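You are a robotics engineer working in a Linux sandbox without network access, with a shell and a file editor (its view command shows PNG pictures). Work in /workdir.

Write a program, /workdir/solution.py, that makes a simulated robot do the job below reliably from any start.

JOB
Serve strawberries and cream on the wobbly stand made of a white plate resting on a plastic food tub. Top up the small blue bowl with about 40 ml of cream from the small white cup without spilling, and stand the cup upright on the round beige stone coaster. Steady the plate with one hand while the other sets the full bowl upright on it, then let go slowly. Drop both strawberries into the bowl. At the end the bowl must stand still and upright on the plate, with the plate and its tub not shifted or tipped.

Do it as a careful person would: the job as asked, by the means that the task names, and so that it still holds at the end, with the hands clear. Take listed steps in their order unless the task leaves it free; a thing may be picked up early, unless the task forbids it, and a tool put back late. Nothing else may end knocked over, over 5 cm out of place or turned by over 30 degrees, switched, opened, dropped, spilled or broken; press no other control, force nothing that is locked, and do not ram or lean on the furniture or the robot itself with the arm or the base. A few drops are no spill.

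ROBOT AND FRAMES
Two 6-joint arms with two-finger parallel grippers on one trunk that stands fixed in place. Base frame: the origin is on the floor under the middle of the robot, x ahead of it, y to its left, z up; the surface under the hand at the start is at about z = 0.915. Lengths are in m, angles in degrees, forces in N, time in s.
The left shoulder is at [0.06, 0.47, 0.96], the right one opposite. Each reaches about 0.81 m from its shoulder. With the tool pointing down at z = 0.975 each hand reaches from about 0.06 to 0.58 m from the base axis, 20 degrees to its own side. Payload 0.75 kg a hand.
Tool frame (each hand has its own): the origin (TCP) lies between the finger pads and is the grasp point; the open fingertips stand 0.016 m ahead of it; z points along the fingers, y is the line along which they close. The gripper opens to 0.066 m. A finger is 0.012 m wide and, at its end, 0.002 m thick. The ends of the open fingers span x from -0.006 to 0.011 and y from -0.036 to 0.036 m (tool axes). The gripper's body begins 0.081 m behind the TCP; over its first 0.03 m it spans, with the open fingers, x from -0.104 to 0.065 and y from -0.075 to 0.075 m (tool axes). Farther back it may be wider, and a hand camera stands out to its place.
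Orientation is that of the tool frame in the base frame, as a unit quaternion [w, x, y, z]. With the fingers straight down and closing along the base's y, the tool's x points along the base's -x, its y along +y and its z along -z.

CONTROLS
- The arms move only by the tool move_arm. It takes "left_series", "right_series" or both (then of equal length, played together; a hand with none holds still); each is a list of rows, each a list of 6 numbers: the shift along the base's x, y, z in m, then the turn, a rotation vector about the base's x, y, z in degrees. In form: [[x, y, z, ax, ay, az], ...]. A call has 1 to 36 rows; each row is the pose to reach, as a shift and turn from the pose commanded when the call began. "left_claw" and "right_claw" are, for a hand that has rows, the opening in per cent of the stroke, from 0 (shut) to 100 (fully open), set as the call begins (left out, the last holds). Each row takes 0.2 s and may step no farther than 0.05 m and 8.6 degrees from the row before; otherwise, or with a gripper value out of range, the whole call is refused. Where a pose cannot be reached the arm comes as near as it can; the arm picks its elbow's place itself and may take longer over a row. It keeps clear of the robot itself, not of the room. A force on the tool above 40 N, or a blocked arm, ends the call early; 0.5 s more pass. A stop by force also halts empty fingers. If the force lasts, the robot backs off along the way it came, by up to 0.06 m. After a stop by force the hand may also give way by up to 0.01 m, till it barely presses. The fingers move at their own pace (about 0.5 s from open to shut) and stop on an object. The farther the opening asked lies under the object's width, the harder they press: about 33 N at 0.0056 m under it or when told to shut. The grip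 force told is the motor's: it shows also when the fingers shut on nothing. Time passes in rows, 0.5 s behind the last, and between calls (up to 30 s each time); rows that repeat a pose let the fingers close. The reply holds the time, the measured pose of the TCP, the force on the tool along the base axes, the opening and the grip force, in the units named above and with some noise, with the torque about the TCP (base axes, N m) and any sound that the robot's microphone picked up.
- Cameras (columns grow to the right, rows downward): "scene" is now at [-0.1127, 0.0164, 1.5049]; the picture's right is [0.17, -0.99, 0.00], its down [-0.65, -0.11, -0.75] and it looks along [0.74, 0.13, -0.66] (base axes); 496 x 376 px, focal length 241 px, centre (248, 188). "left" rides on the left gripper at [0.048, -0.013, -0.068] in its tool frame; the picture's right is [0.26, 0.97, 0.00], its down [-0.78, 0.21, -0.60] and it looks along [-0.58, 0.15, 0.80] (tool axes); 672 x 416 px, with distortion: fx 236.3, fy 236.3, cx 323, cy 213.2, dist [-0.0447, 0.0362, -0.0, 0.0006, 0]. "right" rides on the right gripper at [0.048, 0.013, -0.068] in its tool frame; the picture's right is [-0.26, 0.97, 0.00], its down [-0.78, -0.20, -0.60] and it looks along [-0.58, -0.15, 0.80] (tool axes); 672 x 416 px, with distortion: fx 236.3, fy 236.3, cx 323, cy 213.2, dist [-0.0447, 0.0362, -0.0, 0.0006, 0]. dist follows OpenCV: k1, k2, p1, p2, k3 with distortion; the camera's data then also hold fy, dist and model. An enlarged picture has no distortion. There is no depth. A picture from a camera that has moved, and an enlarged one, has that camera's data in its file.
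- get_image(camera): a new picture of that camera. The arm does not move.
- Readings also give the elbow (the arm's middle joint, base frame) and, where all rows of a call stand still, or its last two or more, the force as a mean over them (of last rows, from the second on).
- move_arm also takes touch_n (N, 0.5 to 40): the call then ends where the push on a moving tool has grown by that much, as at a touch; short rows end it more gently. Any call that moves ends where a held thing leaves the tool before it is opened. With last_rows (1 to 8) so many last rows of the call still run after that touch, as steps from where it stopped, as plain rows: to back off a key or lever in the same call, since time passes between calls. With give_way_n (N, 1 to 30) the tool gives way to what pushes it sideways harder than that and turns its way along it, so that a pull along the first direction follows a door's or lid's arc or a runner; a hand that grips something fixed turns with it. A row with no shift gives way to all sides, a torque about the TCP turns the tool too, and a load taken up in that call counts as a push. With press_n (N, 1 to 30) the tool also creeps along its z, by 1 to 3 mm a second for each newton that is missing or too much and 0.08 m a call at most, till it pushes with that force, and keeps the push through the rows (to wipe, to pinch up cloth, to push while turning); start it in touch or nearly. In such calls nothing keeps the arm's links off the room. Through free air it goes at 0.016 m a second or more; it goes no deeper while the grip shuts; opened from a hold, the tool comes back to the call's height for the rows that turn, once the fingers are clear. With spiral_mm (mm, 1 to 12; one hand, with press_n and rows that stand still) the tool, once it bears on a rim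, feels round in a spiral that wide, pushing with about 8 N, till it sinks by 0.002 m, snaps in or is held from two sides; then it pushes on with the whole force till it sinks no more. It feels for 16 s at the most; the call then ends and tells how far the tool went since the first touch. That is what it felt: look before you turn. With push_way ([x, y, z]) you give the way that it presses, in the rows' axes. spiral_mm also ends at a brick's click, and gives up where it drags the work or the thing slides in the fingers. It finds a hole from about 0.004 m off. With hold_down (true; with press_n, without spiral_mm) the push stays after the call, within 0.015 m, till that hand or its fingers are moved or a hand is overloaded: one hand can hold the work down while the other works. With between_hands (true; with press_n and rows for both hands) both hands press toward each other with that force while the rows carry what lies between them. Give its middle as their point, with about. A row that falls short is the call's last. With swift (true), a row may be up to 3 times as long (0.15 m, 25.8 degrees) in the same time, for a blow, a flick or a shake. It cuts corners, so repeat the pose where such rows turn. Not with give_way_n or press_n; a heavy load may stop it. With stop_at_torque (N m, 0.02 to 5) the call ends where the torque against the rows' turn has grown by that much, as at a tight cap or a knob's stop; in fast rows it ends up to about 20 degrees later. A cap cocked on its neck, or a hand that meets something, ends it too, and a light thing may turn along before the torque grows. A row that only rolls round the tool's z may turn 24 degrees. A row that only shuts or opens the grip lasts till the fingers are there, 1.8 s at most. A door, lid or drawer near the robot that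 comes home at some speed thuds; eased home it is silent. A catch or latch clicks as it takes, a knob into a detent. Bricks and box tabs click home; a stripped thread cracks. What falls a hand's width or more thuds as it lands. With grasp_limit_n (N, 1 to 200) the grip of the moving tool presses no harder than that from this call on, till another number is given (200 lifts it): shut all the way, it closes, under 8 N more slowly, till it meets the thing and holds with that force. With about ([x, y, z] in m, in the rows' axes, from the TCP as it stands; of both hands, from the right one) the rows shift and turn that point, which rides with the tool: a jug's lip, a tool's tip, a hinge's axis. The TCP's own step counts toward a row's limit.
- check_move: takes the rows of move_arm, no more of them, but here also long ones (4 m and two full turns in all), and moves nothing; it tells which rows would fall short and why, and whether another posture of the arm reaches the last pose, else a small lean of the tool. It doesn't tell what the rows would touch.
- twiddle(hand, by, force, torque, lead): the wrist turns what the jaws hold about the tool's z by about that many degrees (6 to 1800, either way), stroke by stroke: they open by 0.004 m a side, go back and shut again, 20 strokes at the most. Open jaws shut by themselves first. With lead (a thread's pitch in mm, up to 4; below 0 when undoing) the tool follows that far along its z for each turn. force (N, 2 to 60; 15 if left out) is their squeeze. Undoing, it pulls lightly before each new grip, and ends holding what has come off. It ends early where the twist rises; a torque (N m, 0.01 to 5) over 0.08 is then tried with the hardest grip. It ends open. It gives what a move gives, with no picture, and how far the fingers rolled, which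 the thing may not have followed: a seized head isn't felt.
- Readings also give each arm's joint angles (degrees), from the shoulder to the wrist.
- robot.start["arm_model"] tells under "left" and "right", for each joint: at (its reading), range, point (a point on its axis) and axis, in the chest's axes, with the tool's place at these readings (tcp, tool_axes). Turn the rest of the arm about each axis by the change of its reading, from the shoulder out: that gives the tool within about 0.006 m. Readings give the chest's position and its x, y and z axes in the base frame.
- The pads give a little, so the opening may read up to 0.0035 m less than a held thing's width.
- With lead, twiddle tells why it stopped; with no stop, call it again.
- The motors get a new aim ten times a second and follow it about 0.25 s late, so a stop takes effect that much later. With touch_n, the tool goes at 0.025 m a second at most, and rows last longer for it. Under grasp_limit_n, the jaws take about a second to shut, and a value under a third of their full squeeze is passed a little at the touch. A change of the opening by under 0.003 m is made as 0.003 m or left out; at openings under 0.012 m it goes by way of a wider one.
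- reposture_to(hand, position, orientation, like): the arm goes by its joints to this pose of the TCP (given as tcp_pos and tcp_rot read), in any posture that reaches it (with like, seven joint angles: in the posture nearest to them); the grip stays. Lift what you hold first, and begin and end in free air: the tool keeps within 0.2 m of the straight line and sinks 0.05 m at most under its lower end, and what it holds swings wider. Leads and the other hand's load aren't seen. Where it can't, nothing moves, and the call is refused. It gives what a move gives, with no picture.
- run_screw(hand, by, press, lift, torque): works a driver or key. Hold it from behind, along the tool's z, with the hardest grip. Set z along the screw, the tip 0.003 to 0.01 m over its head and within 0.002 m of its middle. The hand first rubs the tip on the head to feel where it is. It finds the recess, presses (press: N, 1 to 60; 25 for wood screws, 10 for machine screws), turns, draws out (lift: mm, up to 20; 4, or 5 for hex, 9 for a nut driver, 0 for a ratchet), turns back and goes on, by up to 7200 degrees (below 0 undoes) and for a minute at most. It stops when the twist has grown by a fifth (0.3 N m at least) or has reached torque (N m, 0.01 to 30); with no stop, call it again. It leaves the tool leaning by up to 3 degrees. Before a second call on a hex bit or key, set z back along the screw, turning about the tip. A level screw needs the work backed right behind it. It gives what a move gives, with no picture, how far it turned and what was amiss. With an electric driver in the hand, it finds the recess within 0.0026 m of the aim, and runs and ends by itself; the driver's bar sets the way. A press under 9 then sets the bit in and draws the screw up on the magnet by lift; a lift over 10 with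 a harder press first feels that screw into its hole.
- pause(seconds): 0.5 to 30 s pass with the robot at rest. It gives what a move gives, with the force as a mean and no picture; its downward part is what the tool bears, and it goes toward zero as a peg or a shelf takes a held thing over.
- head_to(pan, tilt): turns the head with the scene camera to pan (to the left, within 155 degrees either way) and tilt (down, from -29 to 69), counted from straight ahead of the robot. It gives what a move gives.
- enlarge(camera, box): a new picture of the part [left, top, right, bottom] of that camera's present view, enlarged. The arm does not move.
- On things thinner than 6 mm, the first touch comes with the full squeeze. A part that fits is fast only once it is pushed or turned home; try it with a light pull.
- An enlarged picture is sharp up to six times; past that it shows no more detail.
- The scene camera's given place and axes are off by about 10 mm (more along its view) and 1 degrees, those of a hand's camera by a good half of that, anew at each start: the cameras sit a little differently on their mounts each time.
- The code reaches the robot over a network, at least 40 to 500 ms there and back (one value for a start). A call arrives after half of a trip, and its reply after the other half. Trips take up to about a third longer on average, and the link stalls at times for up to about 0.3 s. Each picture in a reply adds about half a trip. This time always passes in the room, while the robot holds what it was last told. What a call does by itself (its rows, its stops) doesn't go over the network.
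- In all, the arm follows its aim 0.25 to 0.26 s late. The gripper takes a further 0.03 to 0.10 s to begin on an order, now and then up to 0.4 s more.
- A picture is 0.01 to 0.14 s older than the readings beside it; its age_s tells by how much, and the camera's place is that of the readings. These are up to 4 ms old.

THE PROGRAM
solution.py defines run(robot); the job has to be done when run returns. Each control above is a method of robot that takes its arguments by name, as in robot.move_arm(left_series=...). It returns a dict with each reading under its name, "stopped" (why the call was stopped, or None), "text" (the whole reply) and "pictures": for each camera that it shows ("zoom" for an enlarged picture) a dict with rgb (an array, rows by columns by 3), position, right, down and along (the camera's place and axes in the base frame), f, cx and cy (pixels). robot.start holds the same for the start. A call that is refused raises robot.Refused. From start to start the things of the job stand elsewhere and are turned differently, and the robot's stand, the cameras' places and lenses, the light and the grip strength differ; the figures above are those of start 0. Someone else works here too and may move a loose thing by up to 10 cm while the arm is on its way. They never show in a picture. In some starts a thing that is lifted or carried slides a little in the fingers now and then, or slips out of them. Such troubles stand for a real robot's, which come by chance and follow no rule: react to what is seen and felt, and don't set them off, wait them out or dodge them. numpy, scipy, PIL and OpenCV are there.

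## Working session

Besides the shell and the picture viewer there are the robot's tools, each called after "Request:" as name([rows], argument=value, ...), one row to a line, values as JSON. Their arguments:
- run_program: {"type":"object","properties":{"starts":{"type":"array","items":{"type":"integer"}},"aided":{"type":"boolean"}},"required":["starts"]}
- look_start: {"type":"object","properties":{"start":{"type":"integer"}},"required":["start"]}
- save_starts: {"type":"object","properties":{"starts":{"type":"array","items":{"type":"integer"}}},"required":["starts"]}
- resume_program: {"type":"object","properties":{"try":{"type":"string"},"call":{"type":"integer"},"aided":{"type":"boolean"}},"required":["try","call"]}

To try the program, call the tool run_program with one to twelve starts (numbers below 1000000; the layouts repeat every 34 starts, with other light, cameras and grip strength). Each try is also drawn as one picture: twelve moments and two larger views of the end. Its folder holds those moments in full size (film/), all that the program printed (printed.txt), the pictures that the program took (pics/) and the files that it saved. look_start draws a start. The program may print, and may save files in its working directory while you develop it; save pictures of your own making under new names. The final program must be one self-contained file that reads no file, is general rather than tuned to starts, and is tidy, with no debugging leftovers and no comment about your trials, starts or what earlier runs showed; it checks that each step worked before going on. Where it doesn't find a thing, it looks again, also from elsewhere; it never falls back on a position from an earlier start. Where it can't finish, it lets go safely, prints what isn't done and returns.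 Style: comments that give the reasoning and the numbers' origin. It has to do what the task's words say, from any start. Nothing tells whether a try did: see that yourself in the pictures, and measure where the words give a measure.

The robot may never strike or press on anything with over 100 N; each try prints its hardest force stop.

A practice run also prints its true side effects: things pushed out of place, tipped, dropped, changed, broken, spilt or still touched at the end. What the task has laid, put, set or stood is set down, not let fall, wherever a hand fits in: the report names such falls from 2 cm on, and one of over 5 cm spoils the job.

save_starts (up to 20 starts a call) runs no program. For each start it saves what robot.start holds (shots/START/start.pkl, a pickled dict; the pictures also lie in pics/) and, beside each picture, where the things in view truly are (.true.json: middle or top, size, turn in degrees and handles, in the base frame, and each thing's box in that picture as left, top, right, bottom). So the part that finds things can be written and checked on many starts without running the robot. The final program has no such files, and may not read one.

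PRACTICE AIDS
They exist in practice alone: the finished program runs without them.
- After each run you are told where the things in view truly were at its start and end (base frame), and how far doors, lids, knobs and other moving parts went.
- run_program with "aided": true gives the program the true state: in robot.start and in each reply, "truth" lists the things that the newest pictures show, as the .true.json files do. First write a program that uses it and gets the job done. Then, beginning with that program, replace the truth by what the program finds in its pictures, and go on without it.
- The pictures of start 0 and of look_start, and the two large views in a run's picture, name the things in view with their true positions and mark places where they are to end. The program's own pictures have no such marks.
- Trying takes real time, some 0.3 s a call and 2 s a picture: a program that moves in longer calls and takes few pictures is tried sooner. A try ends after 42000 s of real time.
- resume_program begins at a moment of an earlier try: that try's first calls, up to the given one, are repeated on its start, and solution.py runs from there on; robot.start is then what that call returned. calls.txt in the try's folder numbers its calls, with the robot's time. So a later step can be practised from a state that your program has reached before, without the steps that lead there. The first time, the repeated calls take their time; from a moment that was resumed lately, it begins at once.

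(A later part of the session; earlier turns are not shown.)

```bash
cd /workdir; cat dev/p5_job.py | head -420
```

```text
# --------------------------------------------------------------------- job

AZIMUTHS = rad(np.arange(-180, 180, 7.5))
CUP_GRIP = 0.033  # TCP above the cup's foot: the pads then lie on its belly
RIM_OPENING = 0.024  # leaves 10 mm on either side of the bowl's wall
BERRY_OPENING = 0.052
PORTION = 40e-6  # cubic metres of cream
STEEPEST = rad(84)  # the cup is as good as empty at this tilt
# Folded in front of the shoulder and turned outward, an arm leaves the head's view free.
TUCKED = {"left": rad([20, -37, 106, 0, 111, 0]), "right": rad([-20, -37, 106, 0, 111, 0])}
HOVER = 0.045  # a load arrives this far over its place, well above the plate's rim
DETOUR = 2.5  # the merit that an extra step must gain: about what a room of 0.5 costs
TOO_TIGHT = -4.0  # the merit of a room of 0.35, which is about 10 mm to the television
ATTEMPTS = 6


def way_in(tcp, rot, distances):
    """Poses on the straight way along the fingers to a pose, on a new last axis."""
    return tcp[..., None, :] - np.array(distances)[:, None] * rot[..., None, :, Z], rot[..., None, :, :]


def rate(arm, poses, hand, obstacles):
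    """Merit of each option: by the least room over its poses, and a little by its wrist's twist."""
    joints = inverse(arm.shoulder, *poses)
    merits = np.full(joints.shape[:-2], -100.0)
    reached = np.all((joints > Q_LOW) & (joints < Q_HIGH), (-2, -1))
    twist = np.sum(joints[reached][..., [3, 5]] ** 2, -1).max(-1)
    merits[reached] = merit(rooms(arm.shoulder, joints[reached], hand, obstacles).min(-2)) - 0.03 * twist
    return merits


def around(spot, distance):
    """A spot, and six more at a distance round it; each with a small cost for being off."""
    offsets = np.vstack([np.zeros(3), heading(np.arange(6) * np.pi / 3)])
    return spot + distance * offsets, 0.3 * np.linalg.norm(offsets, axis=1)


def tilt_that_keeps(amount, depth_at_lip):
    """The cup's tilt at which this much cream stands in it, that deep over its lip."""
    tilts = np.linspace(STEEPEST, rad(1), 84)[:, None]
    heights = np.linspace(*CUP_INSIDE[[0, -1], 1], 48)
    radii = inner_radius(CUP_INSIDE, heights)
    # Of each slice of the cup, the cream fills the part beyond a chord.
    chords = np.clip((CUP.rim - ((CUP.height - heights) * np.cos(tilts) + depth_at_lip) / np.sin(tilts)) / radii, -1, 1)
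    areas = radii ** 2 * (np.arccos(chords) - chords * np.sqrt(1 - chords ** 2))
    return np.interp(amount, areas.mean(1) * np.ptp(heights), tilts[:, 0])


# The ways to pour: toward an azimuth, with the fingers pointing by a twist beside
# that, and with the lip aside of the bowl's middle, where its mouth is hardly shorter.
POURS = np.stack(np.meshgrid(AZIMUTHS, rad(10) * np.arange(-3, 4), 0.008 * np.arange(-2, 3)), -1).reshape(-1, 3)


def cup_grip(cup, pitch):
    return Load(cup, -UP * CUP_GRIP @ aim(0, pitch), aim(0, pitch).T)


def pouring_pose(load, bowl_foot, pour, tilt):
    """The cup's lip just past the bowl's middle, its lowest point 7 mm over the rim."""
    azimuth, twist, aside = np.moveaxis(pour, -1, 0)
    axes = turn(Z, azimuth) @ turn(Y, tilt)
    hanging = np.max([(CUP.height - z) * np.cos(tilt) + (r - CUP.top_radius) * np.sin(tilt) for r, z in CUP.profile], 0)
    lip = (bowl_foot + 0.003 * heading(azimuth) + axes[..., Y] * aside[..., None]
           + UP * (BOWL.height + 0.007 + hanging)[..., None])
    return load.tool_pose(lip - apply(axes, [CUP.top_radius, 0, CUP.height]), axes @ turn(Z, twist))


def rim_pinch(bowl, pitch, side, depth):
    """The bowl pinched by its left (side 1) or right wall, the fingertips this deep under the rim."""
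    rot = turn(X, -side * BOWL_FLARE) @ aim(0, pitch)
    height = BOWL.height - depth + 0.010  # the tips end 10 mm under the pads' middle
    tcp = np.array([0, side * (inner_radius(BOWL_INSIDE, height) + BOWL_WALL / 2), height]) - rot @ PAD
    return Load(bowl, -tcp @ rot, rot.T)


class Job:
    """The steps of the job. Each goes on from whatever state it finds, so it can be repeated."""

    def __init__(self, robot):
        self.robot = robot
        self.left, self.right = self.arms = Arm(robot, "left"), Arm(robot, "right")
        self.head = Head(robot, self.arms)
        self.scene = Scene(self.head, self.arms)
        self.random = np.random.default_rng(0)
        self.troubles = 0  # in the present step
        self.first_level = self.level = None  # of the cream in the bowl
        self.to_keep = None  # the cream that is to stay in the cup
        self.poured = False  # since the level was last read
        self.steadying = False

    # Choosing, finding and recovering

    def pick(self, merits):
        """Index of the best option; after a trouble, chance picks among the good ones."""
        if merits.max() < merit(np.array([0.1])):
            raise Trouble("there is no room for the hand")
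        merits = merits + self.random.normal(0, 0.08 * self.troubles, merits.shape)
        return np.unravel_index(merits.argmax(), merits.shape)

    def travel(self, arm, tcp, rot):
        """Keep well above the counter on the way, since things on it may be moved meanwhile."""
        leeway = 0.005 + arm.uncertainty(arm.tcp) / 2
        arm.travel(tcp, rot, self.scene.obstacles(arm, leeway=leeway, over_counter=0.055))

    def tuck(self, arm):
        if np.abs(arm.joints - TUCKED[arm.side]).max() > rad(10):
            self.travel(arm, *forward(arm.shoulder, TUCKED[arm.side])[1:])

    def withdraw(self, arm):
        if arm.way_out:
            tcp, rot = arm.way_out
            arm.line(tcp + UP * (arm.load.slid if arm.load else 0), rot, CLOSE)
            arm.way_out = None

    def overlook(self, arm, item):
        """Look at an item from afar and, as far as the arm's reach allows, from above."""
        pitches, distances = rad([60, 70, 80, 95]), np.array([0.22, 0.28, 0.34, 0.4])[:, None, None]
        rots = aim(AZIMUTHS[:, None], pitches)
        tcps = item.top - distances[..., None] * (rots @ arm.stated.axes[Z])
        merits = rate(arm, way_in(tcps, rots, [0]), arm.hand(STROKE), self.scene.obstacles(arm, leeway=0.03))
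        choice = self.pick(merits + pitches - 3 * distances)
        arm.grip(STROKE)
        self.travel(arm, tcps[choice], rots[choice[1:]])
        if not arm.camera:
            arm.calibrate()
        self.scene.review(item.foot)
        return self.scene.sight(arm, item)

    def glance(self, arm, item):
        """A further look from so close that little of the item may show; the move can do without it."""
        with contextlib.suppress(Trouble):
            self.scene.sight(arm, item)

    def introduce(self, arm):
        """Before a hand goes near anything, find it on the map by the biggest thing there."""
        if not arm.camera or arm.uncertainty(arm.tcp) > 0.03:
            self.overlook(arm, self.scene.plate)

    def find(self, *items):
        """Make sure of where things are: with the head, or else with the cameras of free hands."""
        scene = self.scene
        for item in items:
            if any(arm.holds(item) for arm in self.arms):
                continue
            if not item.sure:
                scene.locate(item)
            for arm in (self.right, self.left):
                if not item.sure and scene.plate.sure and self.is_free(arm):
                    self.overlook(arm, scene.plate)
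                    foot = scene.seek(arm, item)
                    self.tuck(arm)
                    if foot is not None:
                        item.foot, item.sure = foot, True
            if not item.sure:
                raise Trouble(f"the {item.name} is nowhere to be seen")

    def is_free(self, arm):
        return not arm.load and not (arm is self.left and self.steadying)

    def stand_aside(self, arm, item, leeway):
        """Hold the load, near where it is now, so that the arm does not hide an item from the head."""
        spots = arm.tcp + np.stack(np.meshgrid(*[np.arange(-3, 4) * 0.05] * 2, [0, 0.06]), -1).reshape(-1, 1, 3)
        swings = rad(np.arange(-75, 76, 15))
        rots = turn(Z, swings) @ arm.rot
        poses = way_in(spots, rots, [0])
        merits = rate(arm, poses, arm.hand(), self.scene.obstacles(arm, leeway=0.01, over_counter=0.055))
        merits += 0.3 * np.maximum(rate(arm, poses, arm.hand(), [self.head.sightline(item, leeway)]), -10)
        spot, swing = self.pick(merits - 3 * np.linalg.norm(spots - arm.tcp, axis=-1) - 0.3 * np.abs(swings))
        self.travel(arm, spots[spot, 0], rots[swing])

    def take_stock(self):
        """After a trouble: back out the way the hands came, clear the head's view and look anew."""
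        for arm in self.arms:
            if arm.load:
                with contextlib.suppress(Trouble):
                    arm.check_load()
            if self.is_free(arm) and arm.way_out:
                arm.grip(arm.approach_opening)
            if arm.load or self.is_free(arm):
                self.withdraw(arm)
            if arm.load and not arm.load.firm:
                self.put_aside(arm)
            arm.doubt = arm.doubt + DRIFT
        for arm in self.arms:
            if self.is_free(arm):
                self.tuck(arm)
            elif arm.load:
                self.stand_aside(arm, arm.landmark if arm.landmark in self.scene.standing() else self.scene.plate, 0.06)
        for item in self.scene.items():
            self.scene.locate(item)

    def attempt(self, step):
        for self.troubles in range(ATTEMPTS):
            try:
                if self.troubles:
                    self.take_stock()
                step()
                return True
            except (Trouble, self.robot.Refused) as trouble:
                print(f"Trouble: {trouble}.")
        return False

    # Taking and setting down

    def approach(self, arm, item, tcp, rot, opening, distances):
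        """Come in along the fingers, with a look at the item from each distance."""
        stops = way_in(tcp, rot, distances)[0]
        arm.grip(opening)
        self.travel(arm, stops[0], rot)
        self.scene.review(item.foot)
        self.scene.sight(arm, item)
        arm.way_out, arm.approach_opening = (stops[0], rot), opening
        for stop in stops[1:]:
            arm.reach(stop, rot, CLOSE, 0.003)
            self.scene.sight(arm, item)
        if np.linalg.norm(arm.tcp - stops[-1]) > 0.002:
            arm.reach(stops[-1], rot, CLOSE, 0.0015)
            self.scene.sight(arm, item)
        arm.reach(tcp, rot, CLOSE, 0.0015)

    def rate_places(self, arm, load, spots, opening, bearer):
        """Merit of bringing the load down on each spot, turned to each azimuth, and drawing back."""
        tcps, rots = way_in(*load.tool_pose(spots[:, None], turn(Z, AZIMUTHS)), [0, 0, 0.03, 0.06])
        tcps[..., 0, Z] += HOVER
        return rate(arm, (tcps, rots), arm.hand(opening), self.scene.obstacles(arm, bearer or load.item))

    def free_spots(self, arm):
        """Places on the counter with room for the load. In line with the plate there is counter for sure."""
        spots = self.scene.plate.foot * [1, 1, 0] + [(x, y, COUNTER) for x in (-0.06, -0.02, 0.02, 0.06, 0.12)
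                                                    for y in np.arange(-0.24, 0.37, 0.04)]
        room = [obstacle(spots[:, None], arm.load.ball()[3:])[:, 0] for obstacle in self.scene.obstacles(arm)[1:]]
        return spots[np.min(room, 0) > 1.5]

    def set_down(self, arm, bearer, spots, costs):
        """Stand the load on the best of some spots, on a bearer or on the counter; let go and draw back."""
        load, opening = arm.load, arm.approach_opening
        merits = self.rate_places(arm, load, spots, opening, bearer)
        spot, azimuth = self.pick(merits - costs[:, None] + costs.min())
        spot, axes = spots[spot], turn(Z, AZIMUTHS[azimuth])
        self.travel(arm, *load.tool_pose(spot + UP * HOVER, axes))
        arm.way_out = arm.tcp, arm.rot
        if bearer:
            self.scene.review(spot)
        for height, look in ((0.022, self.scene.sight), (0.008, self.glance)):
            arm.check_load()
            if bearer:
                look(arm, bearer)
            arm.reach(*load.tool_pose(spot + UP * (height + load.doubt), axes), CLOSE)
        if load.item.shape in (CUP, BOWL):
            self.touch_down(arm, *load.tool_pose(spot, axes))
        else:
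            arm.reach(*load.tool_pose(spot + UP * 0.001, axes), CREEP)  # fruit is too soft to press down
        load.item.foot = np.append(arm.load_pose()[0][:2], spot[Z])
        arm.way_out = arm.tcp - 0.07 * arm.rot[:, Z], arm.rot
        arm.let_go(opening)
        if load.item.shape is CUP:
            # The open fingers clear its belly by only 3 mm a side, so they leave it by sight.
            self.glance(arm, load.item)
        arm.line(arm.tcp - 0.025 * arm.rot[:, Z], arm.rot, CREEP, learn=False)
        self.withdraw(arm)

    def put_aside(self, arm):
        """Stand the load where it came from, or on a free spot that is nearer."""
        spots = np.vstack([arm.load.origin, self.free_spots(arm)])
        self.set_down(arm, None, spots, 15 * apart(spots, arm.load_pose()[0]))

    @staticmethod
    def touch_down(arm, tcp, rot):
        """Lower by small steps till the hand stops following: friction hides the force of a touch."""
        for height in np.arange(0.004 + arm.load.doubt, -0.016, -0.002):
            arm.line(tcp + UP * height, rot, CREEP, learn=False)
            if arm.tcp[Z] - tcp[Z] - height > 0.0035:
                return
        raise Trouble(f"the {arm.load.item.name} finds no support")

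    # The cup

    def steepest(self):
        """The tilt to pour at. In the time given, the cream drains till it stands 3 mm over the lip."""
        return tilt_that_keeps(self.to_keep, 0.003)

    def rate_pours(self, load, bowl_foot, pours=POURS):
        poses = pouring_pose(load, bowl_foot, pours[:, None], np.linspace(0, self.steepest(), 5))
        merits = rate(self.right, poses, self.right.hand(2 * CUP.radius), self.scene.obstacles(self.right))
        return merits - pours ** 2 @ [0, 2, 2000]

    def cup_grasps(self):
        """The best pitch to hold the cup at, and the merit of taking it from each azimuth.

        The cup keeps its pitch in the hand, so that must suit taking, pouring and setting down.
        """
        arm, scene, options = self.right, self.scene, []
        spots, costs = around(scene.coaster.seat, 0.011)
        for pitch in rad([36, 39, 42, 46, 50, 55, 62]):
            load = cup_grip(scene.cup, pitch)
            takes = rate(arm, way_in(*load.tool_pose(scene.cup.foot, turn(Z, AZIMUTHS)), [0, 0.04, 0.09]),
                         arm.hand(STROKE), scene.obstacles(arm, scene.cup))
            pour = self.rate_pours(load, scene.bowl.foot).max() if self.needs_cream() else 0
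            put = np.max(self.rate_places(arm, load, spots, STROKE, scene.coaster) - costs[:, None])
            options.append((takes.max() + max(pour, TOO_TIGHT) + put, pitch, takes))
        return max(options, key=lambda option: option[0])[1:]

    def take_cup(self):
        arm, cup = self.right, self.scene.cup
        if arm.load:
            return
        self.find(cup)
        self.introduce(arm)
        pitch, merits = self.cup_grasps()
        azimuth = AZIMUTHS[self.pick(merits)]
        self.approach(arm, cup, cup.foot + UP * CUP_GRIP, aim(azimuth, pitch), STROKE, [0.09, 0.055, 0.03])
        arm.grip(0, limit=30, seconds=1.6)
        if not 0.050 < arm.opening < 0.063:
            raise Trouble("the fingers did not close on the cup")
        arm.hold(cup, azimuth)
        arm.check_load()
        arm.way_out = arm.load.tool_pose(arm.load.origin + UP * HOVER, turn(Z, azimuth))
        self.withdraw(arm)
        arm.check_load(firm=True)

    def read_level(self, item, inside):
        """The cream's level in a vessel, from the head or else from a free hand above it."""
        level = self.scene.cream_in(item, inside)
        arm = self.left if self.right.load else self.right
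        if level is None:
            self.introduce(arm)
            level = cream_level(self.overlook(arm, item), item.foot, inside)
            self.tuck(arm)
        if level is None:
            raise Trouble(f"the cream's level in the {item.name} does not show")
        return level

    def pour(self, amount):
        """Pour in one brisk motion: a slow trickle would run back down the cup's wall."""
        arm, scene = self.right, self.scene
        steepest = self.steepest()
        ready = max(tilt_that_keeps(self.to_keep + amount, 0) - rad(14), 0.0)
        way = POURS[self.pick(self.rate_pours(arm.load, scene.bowl.foot))]

        def pose(tilt):
            return pouring_pose(arm.load, scene.bowl.foot + UP * arm.load.doubt, way, np.asarray(tilt))

        def tip(start, end):
            arm.follow(lambda t: inverse(arm.shoulder, *pose(start + (end - start) * t)), CARRY)

        tcp, rot = pose(0.0)
        self.travel(arm, tcp + UP * 0.025, rot)
        arm.way_out = tcp + UP * 0.025, rot
        scene.review(scene.bowl.foot)
        arm.check_load(firm=True)
        scene.sight(arm, scene.bowl)
        arm.reach(*pose(0.0), CLOSE, 0.003)
        tip(0.0, ready)
        arm.check_load(firm=True)
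        scene.sight(arm, scene.bowl)
        arm.reach(*pose(ready), CLOSE)
        fractions = np.concatenate([eased(17), np.ones(5), 1 - eased(12)])
        arm.send(inverse(arm.shoulder, *pose(ready + (steepest - ready) * fractions)))
        self.poured = True
        arm.check_load()
        arm.reach(*pose(ready), CLOSE, 0.005)
        tip(ready, 0.0)
        self.withdraw(arm)

    def missing(self):
        return PORTION - volume(BOWL_INSIDE, self.first_level, self.level)

    def needs_cream(self):
        return self.missing() > 6e-6  # within 6 ml is "about" right, and so little could not be poured cleanly

    def make_room_to_pour(self):
        """Where the bowl stands too tight to pour into, or bars the way to the cup, move it to a freer spot."""
        arm, scene = self.right, self.scene
        if not arm.holds(scene.bowl):
            grip, barred = arm.load, False
            if not grip:
                self.find(scene.cup)
                pitch, takes = self.cup_grasps()
                grip = cup_grip(scene.cup, pitch)
                barred = takes.max() < TOO_TIGHT and apart(scene.cup.foot, scene.bowl.foot) < 0.13
            if self.rate_pours(grip, scene.bowl.foot).max() > TOO_TIGHT and not barred:
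                return
            if arm.load:
                self.set_down(arm, scene.coaster, *around(scene.coaster.seat, 0.011))
            self.take_bowl(COUNTER)
        spots, straight = self.free_spots(arm), POURS[np.all(POURS[:, 1:] == 0, 1)]
        merits = self.rate_pours(cup_grip(scene.cup, rad(45)), spots[:, None, None], straight).max(1)
        crowding = sum(np.maximum(0.15 - apart(spots, item.foot), 0) for item in (scene.cup, scene.coaster))
        self.set_down(arm, None, spots, 5 * apart(spots, arm.load_pose()[0]) + 50 * crowding - merits)
        self.tuck(arm)
        self.find(scene.bowl)

    def top_up_bowl(self):
        arm, scene = self.right, self.scene
        self.find(scene.plate, scene.coaster, scene.bowl)
        if self.to_keep is None:
            self.find(scene.cup)
            self.first_level = self.level = self.read_level(scene.bowl, BOWL_INSIDE)
            self.to_keep = volume(CUP_INSIDE, CUP_INSIDE[0, 1], self.read_level(scene.cup, CUP_INSIDE)) - PORTION
        while self.needs_cream():
            if not self.poured:
                if self.to_keep < -PORTION / 2:
                    raise Trouble("the cup has run out of cream")
                self.make_room_to_pour()
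                self.take_cup()
                self.pour(self.missing())
            if arm.load:
                self.stand_aside(arm, scene.bowl, 0.01)
            self.level = self.read_level(scene.bowl, BOWL_INSIDE)
            self.to_keep -= self.missing()
            self.poured = False
        print(f"Poured {(PORTION - self.missing()) * 1e6:.0f} ml of cream.")

    def stand_cup(self):
        arm, cup, coaster = self.right, self.scene.cup, self.scene.coaster
        within = COASTER.radius - CUP.profile[0, 0] - 0.005
        if not coaster.bears(cup.foot, within):
            self.take_cup()
```

```bash
cd /workdir; cat dev/p5_job.py | tail -n +420
```

```text
            self.take_cup()
            self.find(coaster)
            self.set_down(arm, coaster, *around(coaster.seat, 0.011))
        self.tuck(arm)
        self.find(cup)
        if not coaster.bears(cup.foot, within):
            raise Trouble("the cup does not stand on the coaster")

    # The plate and the bowl

    def choose_plate_pinch(self):
        """The fingers lie flat on the flange, the camera above it; they may come in slantwise."""
        arm, plate = self.left, self.scene.plate
        slants = rad([0, -15, 15, -30, 30])
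        rots = turn(Z, AZIMUTHS[:, None]) @ turn(Y, FLANGE_SLOPE) @ turn(Z, slants) @ aim(0, 0, -np.pi / 2)
        tcps = plate.foot + UP * 0.0168 - 0.086 * heading(AZIMUTHS[:, None]) - rots @ PAD
        choice = self.pick(rate(arm, way_in(tcps, rots, [0, 0.025, 0.05]), arm.hand(0.04),
                                self.scene.obstacles(arm, plate)) - slants ** 2)
        return tcps[choice], rots[choice]

    def steady_plate(self):
        arm, scene = self.left, self.scene
        self.introduce(arm)
        tcp, rot = self.choose_plate_pinch()
        arm.grip(0.04)
        # From the level of the rim its outline is a thin line, so the first looks are from above.
        above = tcp - 0.07 * rot[:, Z] + UP * 0.08
        self.travel(arm, above, rot)
        scene.review(tcp)
        scene.sight(arm, scene.plate)
        arm.way_out, arm.approach_opening = (above, rot), 0.04
        for distance, height in ((0.05, 0.035), (0.045, 0), (0.028, 0)):
            arm.reach(tcp - distance * rot[:, Z] + UP * height, rot, CLOSE)
            scene.sight(arm, scene.plate)
        arm.way_out = tcp - 0.045 * rot[:, Z], rot
        arm.grip(0.022)
        for speed in (CLOSE, CREEP):
            arm.reach(tcp, rot, speed, 0.001)
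            self.glance(arm, scene.plate)
        arm.reach(tcp, rot, CREEP, 0.0008)
        # A light squeeze lets the plate lie as it does, rather than as the pads do.
        arm.grip(0, limit=6, seconds=2.4)
        if not 0.002 < arm.opening < 0.009:  # the flange is 4 mm thick
            raise Trouble("the fingers did not close on the plate")
        self.steadying = True

    def release_plate(self):
        arm = self.left
        if self.steadying:
            self.steadying = False
            arm.let_go(0.022)
            arm.line(*arm.way_out, CREEP)
            arm.way_out = arm.tcp + UP * 0.07, arm.rot
            self.withdraw(arm)

    def clear_of_plate(self):
        """Where the bowl can rise past the plate's rim."""
        bowl, plate = self.scene.bowl, self.scene.plate
        missing = (PLATE.radius + BOWL.radius + 0.025 - apart(bowl.foot, plate.foot)) * (bowl.foot[Z] < plate.foot[Z])
        return bowl.foot + max(missing, 0) * heading(bearing(bowl.foot - plate.foot))

    def choose_bowl_grasp(self):
        arm, scene, options = self.right, self.scene, []
        depth = np.clip(BOWL.height - self.level - 0.004, 0.014, 0.021)  # the tips stay out of the cream
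        hand, obstacles = arm.hand(RIM_OPENING), scene.obstacles(arm, scene.bowl)
        raised = self.clear_of_plate() + UP * np.array([0.01, 0.11])[:, None]
        for side in (-1, 1):
            for pitch in rad([50, 60, 70, 80, 90]):
                load = rim_pinch(scene.bowl, pitch, side, depth)
                take = rate(arm, way_in(*load.tool_pose(scene.bowl.foot, turn(Z, AZIMUTHS)), [0, 0.04, 0.08]),
                            hand, obstacles)
                take += rate(arm, load.tool_pose(raised, turn(Z, AZIMUTHS[:, None])), hand, obstacles) / 2
                put = self.rate_places(arm, load, scene.plate.seat[None], RIM_OPENING, scene.plate)
                options.append((take.max() + put.max(), take, load))
        _, take, load = max(options, key=lambda option: option[0])
        return AZIMUTHS[self.pick(take)], load

    def take_bowl(self, goal_height):
        arm, bowl = self.right, self.scene.bowl
        if arm.load:
            return
        self.find(bowl)
        self.introduce(arm)
        azimuth, load = self.choose_bowl_grasp()
        axes, clear = turn(Z, azimuth), self.clear_of_plate()
        self.approach(arm, bowl, *load.tool_pose(bowl.foot, axes), RIM_OPENING, [0.08, 0.05, 0.025])
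        arm.grip(0, seconds=1.2)
        arm.hold(bowl, azimuth)
        arm.check_load()
        foot, arm.load.origin = arm.load.origin, clear
        arm.way_out = arm.load.tool_pose(clear + UP * 0.010, axes)
        arm.reach(*arm.load.tool_pose(foot + UP * 0.008, axes), CREEP, 0.003)
        arm.check_load(firm=True)
        arm.reach(*arm.load.tool_pose(clear + UP * 0.010, axes), CLOSE, 0.004)
        arm.way_out = arm.load.tool_pose(np.append(clear[:2], goal_height + HOVER), axes)
        self.withdraw(arm)
        arm.check_load(firm=True)

    def serve_bowl(self):
        scene = self.scene
        plate, bowl = scene.plate, scene.bowl
        within = 0.015  # then it stands in the plate's well, and over the tub
        if not plate.bears(bowl.foot, within):
            self.find(plate)
            if not self.steadying:
                self.steady_plate()
            self.take_bowl(plate.seat[Z])
            self.set_down(self.right, plate, plate.seat[None], np.zeros(1))
        self.tuck(self.right)
        self.release_plate()
        self.find(bowl)
        if not plate.bears(bowl.foot, within):
            raise Trouble("the bowl does not stand in the middle of the plate")

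    # The strawberries

    def berry_grasps(self, arm, berry):
        """Merits and poses of the ways to take a strawberry where it is widest."""
        pitches = rad([45, 52, 60, 70, 80, 90])
        rots = aim(AZIMUTHS[:, None], pitches)
        tcps = berry.foot + UP * 0.014 - rots @ PAD
        merits = rate(arm, way_in(tcps, rots, [0, 0.045, 0.09]), arm.hand(BERRY_OPENING),
                      self.scene.obstacles(arm, berry))
        return merits - 0.5 * (pitches - rad(70)) ** 2, tcps, rots

    def take_berry(self, arm, berry):
        if arm.load:
            return
        self.find(berry)
        self.introduce(arm)
        merits, tcps, rots = self.berry_grasps(arm, berry)
        choice = self.pick(merits)
        self.approach(arm, berry, tcps[choice], rots[choice], BERRY_OPENING, [0.09, 0.045])
        arm.grip(0, limit=3, seconds=2.4)  # soft food keeps a dent from 7 N on
        if not 0.018 < arm.opening < 0.042:
            raise Trouble("the fingers did not close on the strawberry")
        arm.hold(berry, 0.0)
        self.withdraw(arm)
        arm.check_load()

    def drops(self, arm):
        """Merits and poses with the pads in the bowl's mouth: the lower and the more central, the better."""
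        bowl = self.scene.bowl
        spots, costs = around(bowl.top, 0.012)
        pitches, lifts = rad([16, 25, 35, 50, 65]), np.array([0, 0.01, 0.02])
        rots = aim(AZIMUTHS[:, None], pitches)
        # Flatter fingers must stay higher to clear the near rim.
        heights = lifts[:, None, None] + np.maximum(0.024 - 0.028 * np.tan(pitches), 0.002)
        tcps = spots[:, None, None, None] + UP * heights[..., None] - rots @ PAD
        poses = tcps[..., None, :] + UP * [[0], [HOVER]], rots[..., None, :, :]
        merits = rate(arm, poses, arm.hand(0.045), self.scene.obstacles(arm, bowl))
        return merits - costs[:, None, None, None] - 30 * heights, tcps, rots

    def drop_berry(self, arm):
        scene = self.scene
        merits, tcps, rots = self.drops(arm)
        choice = self.pick(merits)
        tcp, rot = tcps[choice], rots[choice[2:]]
        self.travel(arm, tcp + UP * HOVER, rot)
        arm.way_out = tcp + UP * HOVER, rot
        for height in (0.02, 0):
            scene.sight(arm, scene.bowl)
            arm.reach(tcp + UP * height, rot, CLOSE, 0.003)
        arm.check_load()
        berry, arm.load = arm.load.item, None
        arm.grip(0.045, limit=3)
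        self.withdraw(arm)
        # One that has bounced out would lie on the plate or beside it.
        berry.shape = FALLEN_BERRY
        berry.foot = scene.seek(self.head, berry, scene.bowl.foot, 0.2)
        if berry.foot is not None:
            raise Trouble("the strawberry has missed the bowl")
        scene.berries.remove(berry)

    def add_berry(self):
        """The strawberries lie on the left. Where that hand can't reach the bowl, it passes them to the right."""
        berry = self.scene.berries[0]
        self.find(self.scene.bowl)
        server, helper = self.arms
        if self.drops(server)[0].max() < self.drops(helper)[0].max() - DETOUR:
            server, helper = helper, server
        if not (server.load or helper.load):
            self.find(berry)
            if self.berry_grasps(server, berry)[0].max() < self.berry_grasps(helper, berry)[0].max() - DETOUR:
                self.tuck(server)
                self.take_berry(helper, berry)
        if helper.load:
            spots = self.free_spots(helper)
            gaps = apart(spots, self.scene.plate.foot) - PLATE.radius
            self.set_down(helper, None, spots, 5 * apart(spots, server.shoulder) + 30 * np.maximum(0.09 - gaps, 0))
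        self.tuck(helper)
        self.take_berry(server, berry)
        self.drop_berry(server)

    # Beginning and ending

    def survey(self):
        """Draw each hand straight back to its shoulder, which needs no map; turn it aside, and look."""
        for arm in self.arms:
            arm.sync()
            start, goal = arm.joints, TUCKED[arm.side]
            folded = np.array([start[0], *goal[1:5], start[5]])
            arm.follow(lambda t: start + (folded - start) * t[:, None], FREE)
            arm.follow(lambda t: folded + (goal - folded) * t[:, None], FREE)
        for item in self.scene.items():
            self.scene.locate(item)
        self.scene.find_television()
        self.find(*self.scene.items())

    def inspect(self):
        """With the hands clear, see that all still holds; redo what does not."""
        scene = self.scene
        was = scene.plate.foot
        for arm in self.arms:
            self.tuck(arm)
        scene.plate.sure = scene.bowl.sure = scene.cup.sure = False
        self.find(scene.plate, scene.bowl, scene.cup)
        if apart(scene.plate.foot, was) > MOVED:
            print(f"The plate has shifted by {apart(scene.plate.foot, was) * 1000:.0f} mm.")
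        self.stand_cup()
        self.serve_bowl()
        self.tuck(self.left)

    def give_up(self):
        """Stand whatever is held on a free part of the counter, and take the hands away."""
        self.release_plate()
        for arm in self.arms:
            if arm.load:
                self.withdraw(arm)
                self.put_aside(arm)
            self.tuck(arm)


def run(robot):
    job = Job(robot)
    steps = [(job.survey, "finding the things"),
             (job.top_up_bowl, "topping up the bowl"),
             (job.stand_cup, "standing the cup on the coaster"),
             (job.serve_bowl, "setting the bowl on the plate"),
             (job.add_berry, "dropping the first strawberry in"),
             (job.add_berry, "dropping the second strawberry in"),
             (job.inspect, "checking the result")]
    for k, (step, _) in enumerate(steps):
        if not job.attempt(step):
            job.attempt(job.give_up)
            print("Not done:", ", ".join(name for _, name in steps[k:]) + ".")
            return
    print("The strawberries and cream are served.")
```

```bash
cd /workdir; cat dev/p3_robot.py
```

```text
# ------------------------------------------------------------ arms and head

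ROW = 0.2  # seconds
MOST_ROWS = 36
# Top speeds of the TCP in m/s; turns count by the way that they move the wrist.
FREE, CARRY, CLOSE, CREEP = 0.16, 0.07, 0.05, 0.015
PAD = np.array([0.0035, 0, 0.008])  # middle of the fingers' last 16 mm, in the tool frame
# The hand is some millimetres and 2 to 6 degrees from where it is read, mostly
# through the wrist; the map is off by as much as the head camera is.
FIRST_DOUBT = spread(0.015, 0.015, 0.006, *rad([1, 1, 1, 3, 3, 3]))
DRIFT = spread(0.002, 0.002, 0.002, *rad([0.4, 0.4, 0.4, 1.5, 1.5, 1.5]))  # with each long move


def play(q):
    """How far its command must lead each joint before it moves down, or up, its range.

    Measured in free air; the shoulder's depends on how far it holds the hand out.
    """
    reach = apart(forward(np.zeros(3), q)[1], 0)
    return rad([[-0.13, -0.05 - 4.4 * reach, -0.85, -0.25, -0.4, -0.15],
                [0.13, 0.65 - 1.7 * reach, 0.1, 0.2, 0.2, 0.15]])


def close_up(robot, camera, whole, model, leeway):
    """An enlarged picture that holds the model's outline with leeway around it."""
    low, high = np.zeros(2), whole.size.astype(float)
    if model:
        _, points, pixels, _ = trace(whole, model)
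        if len(points):
            border = leeway * whole.focal / np.median(whole.depth(points))
            low, high = np.clip([pixels.min(0) - border, pixels.max(0) + border], 0, whole.size)
    half = whole.size * np.clip(np.max((high - low) / whole.size), 1 / 6, 1) / 2  # sharp up to six times
    middle = np.clip((low + high) / 2, half, whole.size - half)
    box = np.clip([middle - half, middle + half], 0, whole.size)
    return View(robot.enlarge(camera=camera, box=box.ravel().tolist())["pictures"]["zoom"])


class Load:
    """A thing in the fingers, with its foot and axes in the tool frame."""

    def __init__(self, item, foot, rot, width=0.0):
        self.item, self.foot, self.rot, self.width = item, foot, rot, width
        self.origin = item.foot  # where it can be put back
        self.first_depth, self.first_axis = self.depth, rot[:, Z]
        self.doubt = 0.0  # how far it may have slid down unseen

    @property
    def depth(self):
        """How far under its rim the fingers' middle reaches, and so how far it can slide."""
        return self.item.shape.height - (PAD - self.foot) @ self.rot[:, Z]

    @property
    def slid(self):
        return max(self.first_depth - self.depth, 0) + self.doubt

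    @property
    def firm(self):
        """Whether it sits as it was taken, within twice what a grasp errs by."""
        return self.slid < 0.007 and self.first_axis @ self.rot[:, Z] > np.cos(rad(10))

    def tool_pose(self, foot, axes):
        """The pose of the tool that gives the thing this foot and these axes."""
        rot = axes @ flip(self.rot)
        return foot - apply(rot, self.foot), rot

    def ball(self):
        shape = self.item.shape
        return np.append(self.foot + self.rot[:, Z] * shape.height / 2, shape.size)


class Arm:
    """Moves an arm smoothly and tracks where its hand is on the map.

    `error` is the shift of the shoulder on the map, then the offsets of the six
    joints from their readings. `doubt` is its covariance: moves widen it, and
    looks at a mapped thing narrow it.
    """

    def __init__(self, robot, side):
        self.robot, self.side, self.base = robot, side, SHOULDER[side]
        self.error, self.doubt = np.zeros(9), FIRST_DOUBT
        self.learnt = np.zeros((2, 6))  # what this arm's play differs by
        self.load = None
        self.landmark, self.looked_at = None, self.base  # the thing that was last looked for, and where
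        self.way_out = None  # where the hand came from, while it is close to things
        self.approach_opening = STROKE  # how wide its fingers were then
        self.note(robot.start)
        self.sent = self.read
        # The camera in the tool frame: as stated, and as found by calibrate().
        view = View(robot.start["pictures"][side])
        self.stated = view.placed((view.eye - self.tcp) @ self.rot, view.axes @ self.rot)
        self.camera = None

    def note(self, reply):
        w, x, y, z = reply[f"{self.side}_tcp_rot"]
        self.read = inverse(self.base, np.array(reply[f"{self.side}_tcp_pos"]),
                            Rotation.from_quat([x, y, z, w]).as_matrix())
        self.posture = reply[f"{self.side}_joint angles"]
        self.opening = reply[f"{self.side}_gripper_width"]

    def pose(self, error):
        return forward(self.base + error[..., :3], self.read + error[..., 3:])[1:]

    @property
    def shoulder(self):
        return self.base + self.error[:3]

    @property
    def joints(self):
        return self.read + self.error[3:]

    @property
    def tcp(self):
        return self.pose(self.error)[0]

    @property
    def rot(self):
        return self.pose(self.error)[1]

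    def uncertainty(self, point):
        """How far off its place a mapped point may seem to lie, as seen from the hand."""
        tcp, rot = self.pose(self.error + np.linalg.cholesky(self.doubt).T)
        return np.linalg.norm(apply(flip(rot), point - tcp) - (point - self.tcp) @ self.rot)

    def hand(self, opening=None):
        """The hand's balls: as it is now, or empty with the given opening."""
        if opening is not None:
            return hand_balls(self.side, opening)
        return np.vstack([self.hand(self.opening), self.load.ball()]) if self.load else self.hand(self.opening)

    def balls(self):
        return arm_balls(self.shoulder, self.joints, self.hand())

    def hold(self, item, azimuth):
        """Take over a mapped thing as the load; its x axis is to point to the azimuth."""
        self.load = Load(item, (item.foot - self.tcp) @ self.rot, self.rot.T @ turn(Z, azimuth), self.opening)
        self.doubt = self.doubt + DRIFT / 2
        item.foot, item.sure = None, False

    def holds(self, item):
        return bool(self.load) and self.load.item is item

    def load_pose(self):
        return self.tcp + self.rot @ self.load.foot, self.rot @ self.load.rot

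    # Moving

    def at_ease(self):
        """The command in the middle of the joints' play, where they neither push nor sag."""
        return self.read + (play(self.read) + self.learnt).mean(0)

    def sync(self):
        """Command the present pose anew, since rows count from a command that no reply tells."""
        self.sent = self.at_ease()
        _, tcp, rot = forward(self.base, self.sent)
        x, y, z, w = Rotation.from_matrix(rot).as_quat()
        try:
            self.note(self.robot.reposture_to(hand=self.side, position=tcp.tolist(), orientation=[w, x, y, z],
                                              like=self.posture))
        except self.robot.Refused:
            self.sent = self.read

    def command(self, commands, **options):
        """Send joint commands as rows, with more rows between those that are too far apart."""
        commands = np.array([self.sent, *commands])
        _, tcp, rot = forward(self.base, commands)
        steps = np.maximum(np.linalg.norm(np.diff(tcp, axis=0), axis=1) / 0.045,
                           np.linalg.norm(spin_between(rot[:-1], rot[1:]), axis=1) / rad(8))
        commands = np.concatenate([np.linspace(a, b, int(step) + 2)[1:]
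                                   for a, b, step in zip(commands, commands[1:], steps)])
        for first in range(0, len(commands), MOST_ROWS):
            part = commands[first:first + MOST_ROWS]
            _, tcp, rot = forward(self.base, [self.sent, *part])
            rows = np.hstack([tcp[1:] - tcp[0], np.degrees(spin_between(rot[0], rot[1:]))])
            reply = self.robot.move_arm(**{f"{self.side}_series": rows.tolist()}, **options)
            self.sent = part[-1]
            self.note(reply)
            if reply["stopped"]:
                self.sync()
                raise Trouble(f"the {self.side} arm stopped: {reply['stopped']}")

    def send(self, joints, learn=True):
        """Pass through these joint angles, one a row, each command leading by the joint's play."""
        before, lead, commands = self.read, self.sent - self.read, []
        for target in joints - self.error[3:]:
            limits = play(target) + self.learnt
            # The lead changes sides within the first 0.15 degrees of a reversal.
            lead = np.clip(lead + (target - before) * (limits[1] - limits[0]) / rad(0.15), *limits)
            commands.append(target + lead)
            before = target
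        tcp, rot = self.tcp, self.rot
        self.command(commands + commands[-1:])
        way = np.linalg.norm(self.tcp - tcp) / 0.3 + np.linalg.norm(spin_between(rot, self.rot)) / 2
        self.doubt = self.doubt + DRIFT * way
        if learn:
            at_limit = np.isclose(limits, lead)
            surprise = np.clip(self.sent - self.read - lead, -rad(0.8), rad(0.8)) * at_limit.any(0)
            self.learnt = np.clip(self.learnt + surprise * np.where(at_limit, 0.7, 0.3), -rad(1.2), rad(1.2))
            self.learnt[1] = np.maximum(self.learnt[1], self.learnt[0] - 0.6 * np.ptp(play(self.read), axis=0))

    def follow(self, path, speed, learn=True):
        """Go along a path of joint angles, in calls that each start and end gently."""
        fractions = np.linspace(0, 1, 41)
        _, tcp, rot = forward(self.shoulder, path(fractions))
        turned = np.linalg.norm(spin_between(rot[:-1], rot[1:]), axis=1)
        way = np.maximum(np.linalg.norm(np.diff(tcp, axis=0), axis=1), 1.5 * HAND * turned)
        way = np.concatenate([[0], np.cumsum(way + 1e-9)])
        rows = np.pi / 2 * way[-1] / speed / ROW
        calls = int(rows / (MOST_ROWS - 5)) + 1
        for k in range(calls):
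            done = (k + eased(int(rows / calls) + 2)) / calls
            self.send(path(np.interp(done * way[-1], way, fractions)), learn)

    def line(self, tcp, rot, speed, learn=True):
        start_tcp, start_rot = self.tcp, self.rot
        turning = spin_between(start_rot, rot)
        self.follow(lambda t: inverse(self.shoulder, start_tcp + (tcp - start_tcp) * t[:, None],
                                      spin(turning * t[:, None]) @ start_rot), speed, learn)

    def reach(self, tcp, rot, speed, tolerance=0.002):
        """Go straight to a pose, and repeat for what friction has left undone."""
        for _ in range(4):
            if np.linalg.norm(self.tcp - tcp) < tolerance and np.linalg.norm(spin_between(self.rot, rot)) < rad(1):
                return
            self.line(tcp, rot, speed)
        if np.linalg.norm(self.tcp - tcp) > tolerance + 0.006:
            raise Trouble(f"the {self.side} hand does not get to its place")

    def travel(self, tcp, rot, obstacles):
        """Go round the obstacles to a pose; a vessel in the hand turns only about the vertical."""
        self.way_out = None
        if not (self.load and self.load.item.shape in (CUP, BOWL)):
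            path = plan(self.shoulder, self.joints, inverse(self.shoulder, tcp, rot), rad([20, 20, 20, 15, 20, 10]),
                        lambda q: q, self.hand(), obstacles)
            return self.follow(path, 1.5 * CARRY if self.load else FREE)

        def joints_of(state):
            return inverse(self.shoulder, state[..., :3], turn(Z, state[..., 3]) @ rot)

        def swung_by(angle):
            return plan(self.shoulder, np.append(self.tcp, -angle), np.append(tcp, 0), [0.05, 0.05, 0.04, 0.4],
                        joints_of, self.hand(), obstacles)

        swing = spin_between(self.rot, rot)[Z]
        try:
            path = swung_by(swing)
        except Trouble:
            path = swung_by(swing - np.copysign(2 * np.pi, swing))
        self.reach(*forward(self.shoulder, path(np.zeros(1))[0])[1:], CLOSE, 0.01)
        self.follow(path, CARRY)

    def grip(self, width, limit=200, seconds=0.6):
        self.command([self.at_ease()] * round(seconds / ROW), grasp_limit_n=limit,
                     **{f"{self.side}_claw": float(np.clip(100 * width / STROKE, 0, 100))})

    def let_go(self, width):
        """Ease the squeeze, then open in the smallest steps that the gripper makes."""
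        self.load = None
        for opening in (*np.arange(self.opening + 0.004, width - 0.003, 0.004)[:2], width):
            self.grip(opening, limit=3, seconds=0.8)

    # Seeing

    def look(self, model=None, leeway=0.0):
        """A picture placed on the map, with the fingers marked as hiding what is behind them."""
        view = close_up(self.robot, self.side, self.mounted(self.camera, self.error), model, leeway)
        # A picture tells the read pose with more digits than a reply does.
        rot = view.axes.T @ self.stated.axes
        self.read = inverse(self.base, view.eye - rot @ self.stated.eye, rot)
        view = self.mounted(view, self.error)
        for sign in (-1, 1):
            view.cover(self.tcp + finger_hull(sign, self.opening) @ self.rot.T, 0.001)
        return view

    def mounted(self, view, error):
        """The view, with its camera put where it is if the arm has this error."""
        tcp, rot = self.pose(error)
        return view.placed(tcp + rot @ self.camera.eye, self.camera.axes @ rot.T)

    def fit_load(self, view, slide, swivel):
        """Fit the load's outline, taking it to have slid and swivelled by about this much."""
        load, shape = self.load, self.load.item.shape

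        def model(eye):
            return [(ANY, *edge[1:]) for edge in shape.at(load.foot, load.rot)(eye)]

        # Between the flat pads it slides and swivels far more easily than it moves across them.
        return Fit(lambda x: view.moved(x, PAD), model, np.append(slide * load.rot[:, Z] * [1, 0, 1], [0, swivel, 0]),
                   spread(0.004, 0.0015, 0.004, *rad([2, 6, 2])), 0.01 * view.focal / view.depth(load.ball()[:3]),
                   shape.rough, tries=3)

    def track_load(self):
        """See how a vessel sits in the fingers; where it does not show as before, try all ways to slide."""
        load = self.load
        view = self.look(load.item.shape.at(*self.load_pose()), 0.03).placed(self.camera.eye, self.camera.axes)
        fit = self.fit_load(view, 0, 0)
        if not fit.holds(0.88, 0.25) or fit.surprise > 5:
            others = [self.fit_load(view, slide, swivel) for slide in np.arange(0, load.depth + TIP / 2, 0.01)
                      for swivel in rad([-30, -15, 0, 15, 30])]
            fit = max(fit, *others, key=lambda fit: fit.support * fit.score)
        if not fit.holds(0.75, 0.25):
            load.doubt = max(load.depth, 0) + TIP / 2
            return
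        load.doubt = 0.0
        if fit.prior.any() or fit.score > 1.15 * fit.score_unmoved:
            back = spin(-fit.mean[3:])
            load.foot, load.rot = PAD + back @ (load.foot - PAD - fit.mean[:3]), back @ load.rot

    def check_load(self, firm=False):
        """Make sure that the load is still held and, if asked for, that it has not slid far."""
        item = self.load.item
        if self.opening < max(self.load.width - 0.007, 0.0007):
            self.load = None
            if item.shape is BERRY:
                item.shape = FALLEN_BERRY
            raise Trouble(f"the {item.name} is not in the hand")
        if item.shape in (CUP, BOWL):
            self.track_load()
        if firm and not self.load.firm:
            raise Trouble(f"the {item.name} has slid in the fingers")

    def calibrate(self):
        """Find the camera's true place on the hand from the open fingertips."""
        model = finger_edges(self.opening)
        view = close_up(self.robot, self.side, self.stated, model, 0.02).placed(self.stated.eye, self.stated.axes)
        fit = Fit(lambda x: view.moved(x, view.eye), model, np.zeros(6), spread(*[0.006] * 3, *[rad(0.6)] * 3),
                  0.018 * view.focal / view.depth(np.zeros(3)), tries=8)
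        if not fit.holds(0.75, 0.9):
            raise Trouble(f"the {self.side} camera does not show the fingertips clearly")
        self.camera = self.stated.moved(fit.mean, self.stated.eye)


class Head:
    """The scene camera; `error` is its shift and turn on the mount, in its own axes."""

    def __init__(self, robot, arms):
        self.robot, self.arms = robot, arms
        self.error = np.zeros(6)
        self.angles = self.whole = None

    def turn_to(self, angles):
        if angles != self.angles:
            self.robot.head_to(pan=angles[0], tilt=angles[1])
            self.angles = angles
            self.whole = View(self.robot.get_image(camera="scene")["pictures"]["scene"])

    def corrected(self, view):
        return view.moved((self.error.reshape(2, 3) @ view.axes).ravel(), view.eye)

    def look(self, model=None, leeway=0.0):
        view = self.corrected(close_up(self.robot, "scene", self.corrected(self.whole), model, leeway))
        for arm in self.arms:
            view.cover_balls(*arm.balls())
        return view

    def sightline(self, item, leeway):
        """An obstacle in the place of the cone through which the head sees an item."""
        along = np.linspace(0.04, 0.7, 16)
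        return ball_cluster(item.top + along[:, None] * (self.whole.eye - item.top),
                            (item.shape.radius + leeway) * (1 - along), 0.01)
```

```bash
cd /workdir; cat dev/p4_map.py
```

```text
# --------------------------------------------------------------------- map

# Pan and tilt in degrees: first the view of the whole counter, then others.
HEAD_POSES = [(-8, 42), (-26, 46), (14, 46), (-8, 33)]
MOVED = 0.006  # the head finds a thing again within a third of this


class Item:
    """A thing on the map: where its foot was last seen, and whether that is taken to hold."""

    def __init__(self, shape, floor=None):
        self.shape, self.name = shape, shape.name
        self.floor = floor  # how far above its foot other things stand on it
        self.foot, self.sure = None, False

    @property
    def model(self):
        return self.shape.at(self.foot)

    @property
    def top(self):
        return self.foot + UP * self.shape.height

    @property
    def seat(self):
        return self.foot + UP * self.floor

    def bears(self, foot, within):
        return foot is not None and abs(foot[Z] - self.seat[Z]) < 0.002 and apart(foot, self.foot) < within


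class Scene:
    """Where the things stand, as the head camera sees them."""

    def __init__(self, head, arms):
        self.head, self.arms = head, arms
        self.plate, self.coaster = Item(PLATE, PLATE_FLOOR), Item(COASTER, COASTER.height)
        self.bowl, self.cup = Item(BOWL), Item(CUP)
        self.berries = [Item(BERRY), Item(BERRY)]  # those that are not in the bowl yet
        self.television = None
        self.levelled = False

    def items(self):
        """The things that are not in a hand."""
        held = [arm.load.item for arm in self.arms if arm.load]
        return [item for item in (self.plate, self.coaster, self.bowl, self.cup, *self.berries) if item not in held]

    def standing(self, but=None):
        return [item for item in self.items() if item.foot is not None and item is not but]

    def obstacles(self, arm, target=None, leeway=0.0, over_counter=0.014):
        """What the arm must clear; the fingertips may come close to the target and the counter.

        The margins cover the map's error and the arm's sag; leeway adds to them.
        """
        def about(item, obstacle):
            return sparing(obstacle) if item is target else obstacle

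        counter = counter_top(over_counter + leeway)
        found = [sparing(counter) if target else counter]
        for item in self.standing():
            lift = PLATE_FLOOR if item is self.plate else 0  # the plate's rim overhangs
            found.append(about(item, post(item.foot + UP * lift, item.shape.radius, item.shape.height - lift,
                                          0.012 + leeway)))
        if self.plate.foot is not None:
            found.append(about(self.plate, post(self.plate.foot - UP * TUB_HEIGHT, TUB_RADIUS, TUB_HEIGHT,
                                                0.012 + leeway)))
        if self.television is not None:
            found += television_blocks(self.television, leeway)
        return found + [ball_cluster(*other.balls(), 0.03 + leeway) for other in self.arms if other is not arm]

    def hide(self, view, item, foot):
        """Mark what other things hide of an item at this foot."""
        for other in self.standing(but=item):
            if abs(other.top[Z] - foot[Z] - item.shape.height) > 0.015 and view.eye[Z] > other.top[Z]:
                in_front = other.top[Z] > foot[Z] + item.shape.height
            else:
                in_front = apart(view.eye, other.foot) < apart(view.eye, foot)
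            if in_front and other is not self.coaster:
                view.cover(other.shape.surface(other.foot), 0.002)

    def fit(self, eye, item, guess, leeway):
        """Fit the item's outline near a guess, in an enlarged picture; the fit gives its shift."""
        model = item.shape.at(guess)
        view = eye.look(model, leeway)
        self.hide(view, item, guess)
        search = leeway * view.focal / view.depth(guess)
        if item is self.plate and not self.levelled:
            # The plate's known size and height tell how the head camera is truly tilted, and how high.
            fit = Fit(lambda x: view.moved(x[2:] - [*x[:2], 0, 0, 0, 0], view.eye), model, np.zeros(8),
                      spread(0.05, 0.05, *[0.01] * 3, *[rad(1)] * 3), search, PLATE.rough, tries=4)
            self.levelled = fit.holds(0.75, 0.7)
            self.head.error += (fit.mean[2:].reshape(2, 3) @ view.axes.T).ravel() * self.levelled
            return fit
        return fit_standing(view, model, search, item.shape.rough)

    def measure(self, eye, item, guess, leeway):
        fit = self.fit(eye, item, guess, leeway)
        return guess + [*fit.mean[:2], 0] if fit.holds(0.65, 0.4) and fit.score > 0.13 * fit.seen else None

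    def seek(self, eye, item, near=None, within=np.inf):
        """Search one camera's whole view for the item: on the plate, on the coaster, on the counter."""
        whole, others = eye.look(), self.standing(but=item)
        bearers = [other for other in others if other.floor and not item.floor]
        for other in others:
            if not other.floor:
                whole.cover(other.shape.surface(other.foot), 0.001)
        for bearer in (*bearers, None):
            if bearer is None and self.plate in others:
                whole.cover(PLATE.surface(self.plate.foot), 0.001)
            height = bearer.seat[Z] if bearer else COUNTER + TUB_HEIGHT * (item is self.plate)
            for guess in candidates(whole, item.shape, height):
                if bearer and not bearer.bears(guess, bearer.shape.radius - 0.01):
                    continue
                if near is None or apart(guess, near) < within:
                    foot = self.measure(eye, item, guess, 0.022)
                    if foot is not None and all(other.floor or apart(foot, other.foot) > 0.02 for other in others):
                        return foot
        return None

    def locate(self, item):
        """Make sure of the item's place: where it was, else anywhere, with the head turned several ways."""
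        self.head.turn_to(HEAD_POSES[0])
        foot = None if item.foot is None else self.measure(self.head, item, item.foot, 0.012)
        for angles in HEAD_POSES:
            if foot is None:
                self.head.turn_to(angles)
                foot = self.seek(self.head, item)
        self.head.turn_to(HEAD_POSES[0])
        item.sure = foot is not None
        if item.sure:
            item.foot = foot

    def review(self, spot):
        """Look whether a thing near a spot has been moved; what an arm hides counts as unmoved."""
        for item in self.standing():
            if apart(item.foot, spot) < 0.2:
                foot = self.measure(self.head, item, item.foot, 0.012)
                if foot is None:
                    foot = self.seek(self.head, item, item.foot, 0.13)
                if foot is not None and apart(foot, item.foot) > MOVED:
                    item.foot = foot
                    raise Trouble(f"the {item.name} has been moved")

    def find_television(self):
        for angles in HEAD_POSES:
            self.head.turn_to(angles)
            corner = television_corner(self.head.look())
            if corner is not None:
                view = self.head.look(television_edges(corner), 0.04)
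                fit = fit_standing(view, television_edges(corner), 0.03 * view.focal / view.depth(corner))
                self.television = corner + [*fit.mean[:2], 0] if fit.holds(0.5) else corner
                break
        self.head.turn_to(HEAD_POSES[0])

    def cream_in(self, item, inside):
        """The cream's level in a vessel as the head sees it, or None."""
        fit = self.fit(self.head, item, item.foot, 0.008)
        return cream_level(fit.view_of(fit.mean), item.foot, inside) if fit.holds(0.7, 0.6) else None

    def sight(self, arm, item):
        """Correct the hand's place on the map by what its camera shows of the item; gives that picture."""
        if arm.landmark is not item:
            # The map errs from thing to thing, the more the farther they are apart.
            off = 0.003 + 0.025 * apart(item.foot, arm.looked_at)
            arm.doubt = arm.doubt + spread(off, off, 0.002, *[0] * 6)
        arm.landmark, arm.looked_at = item, item.foot
        leeway = 0.005 + 1.8 * arm.uncertainty(item.top)
        view = arm.look(item.model, leeway)
        self.hide(view, item, item.foot)
        if arm.load:
            view.cover(arm.load.item.shape.surface(*arm.load_pose()), 0.002)
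        fit = Fit(lambda error: arm.mounted(view, error), item.model, arm.error, arm.doubt,
                  leeway * view.focal / np.linalg.norm(item.top - view.eye), item.shape.rough, tries=8)
        # Glossy sides mirror the counter and show no edge. The less is seen, the more of it must agree.
        if not fit.holds(np.interp(fit.seen, [0.1, 0.25, 0.6, 1], [0.75, 0.6, 0.6, 0.5]), 0.1):
            raise Trouble(f"the {arm.side} camera does not show the {item.name} where it was")
        arm.error, arm.doubt = fit.mean, fit.cov + DRIFT / 20
        return fit.view_of(fit.mean)
```

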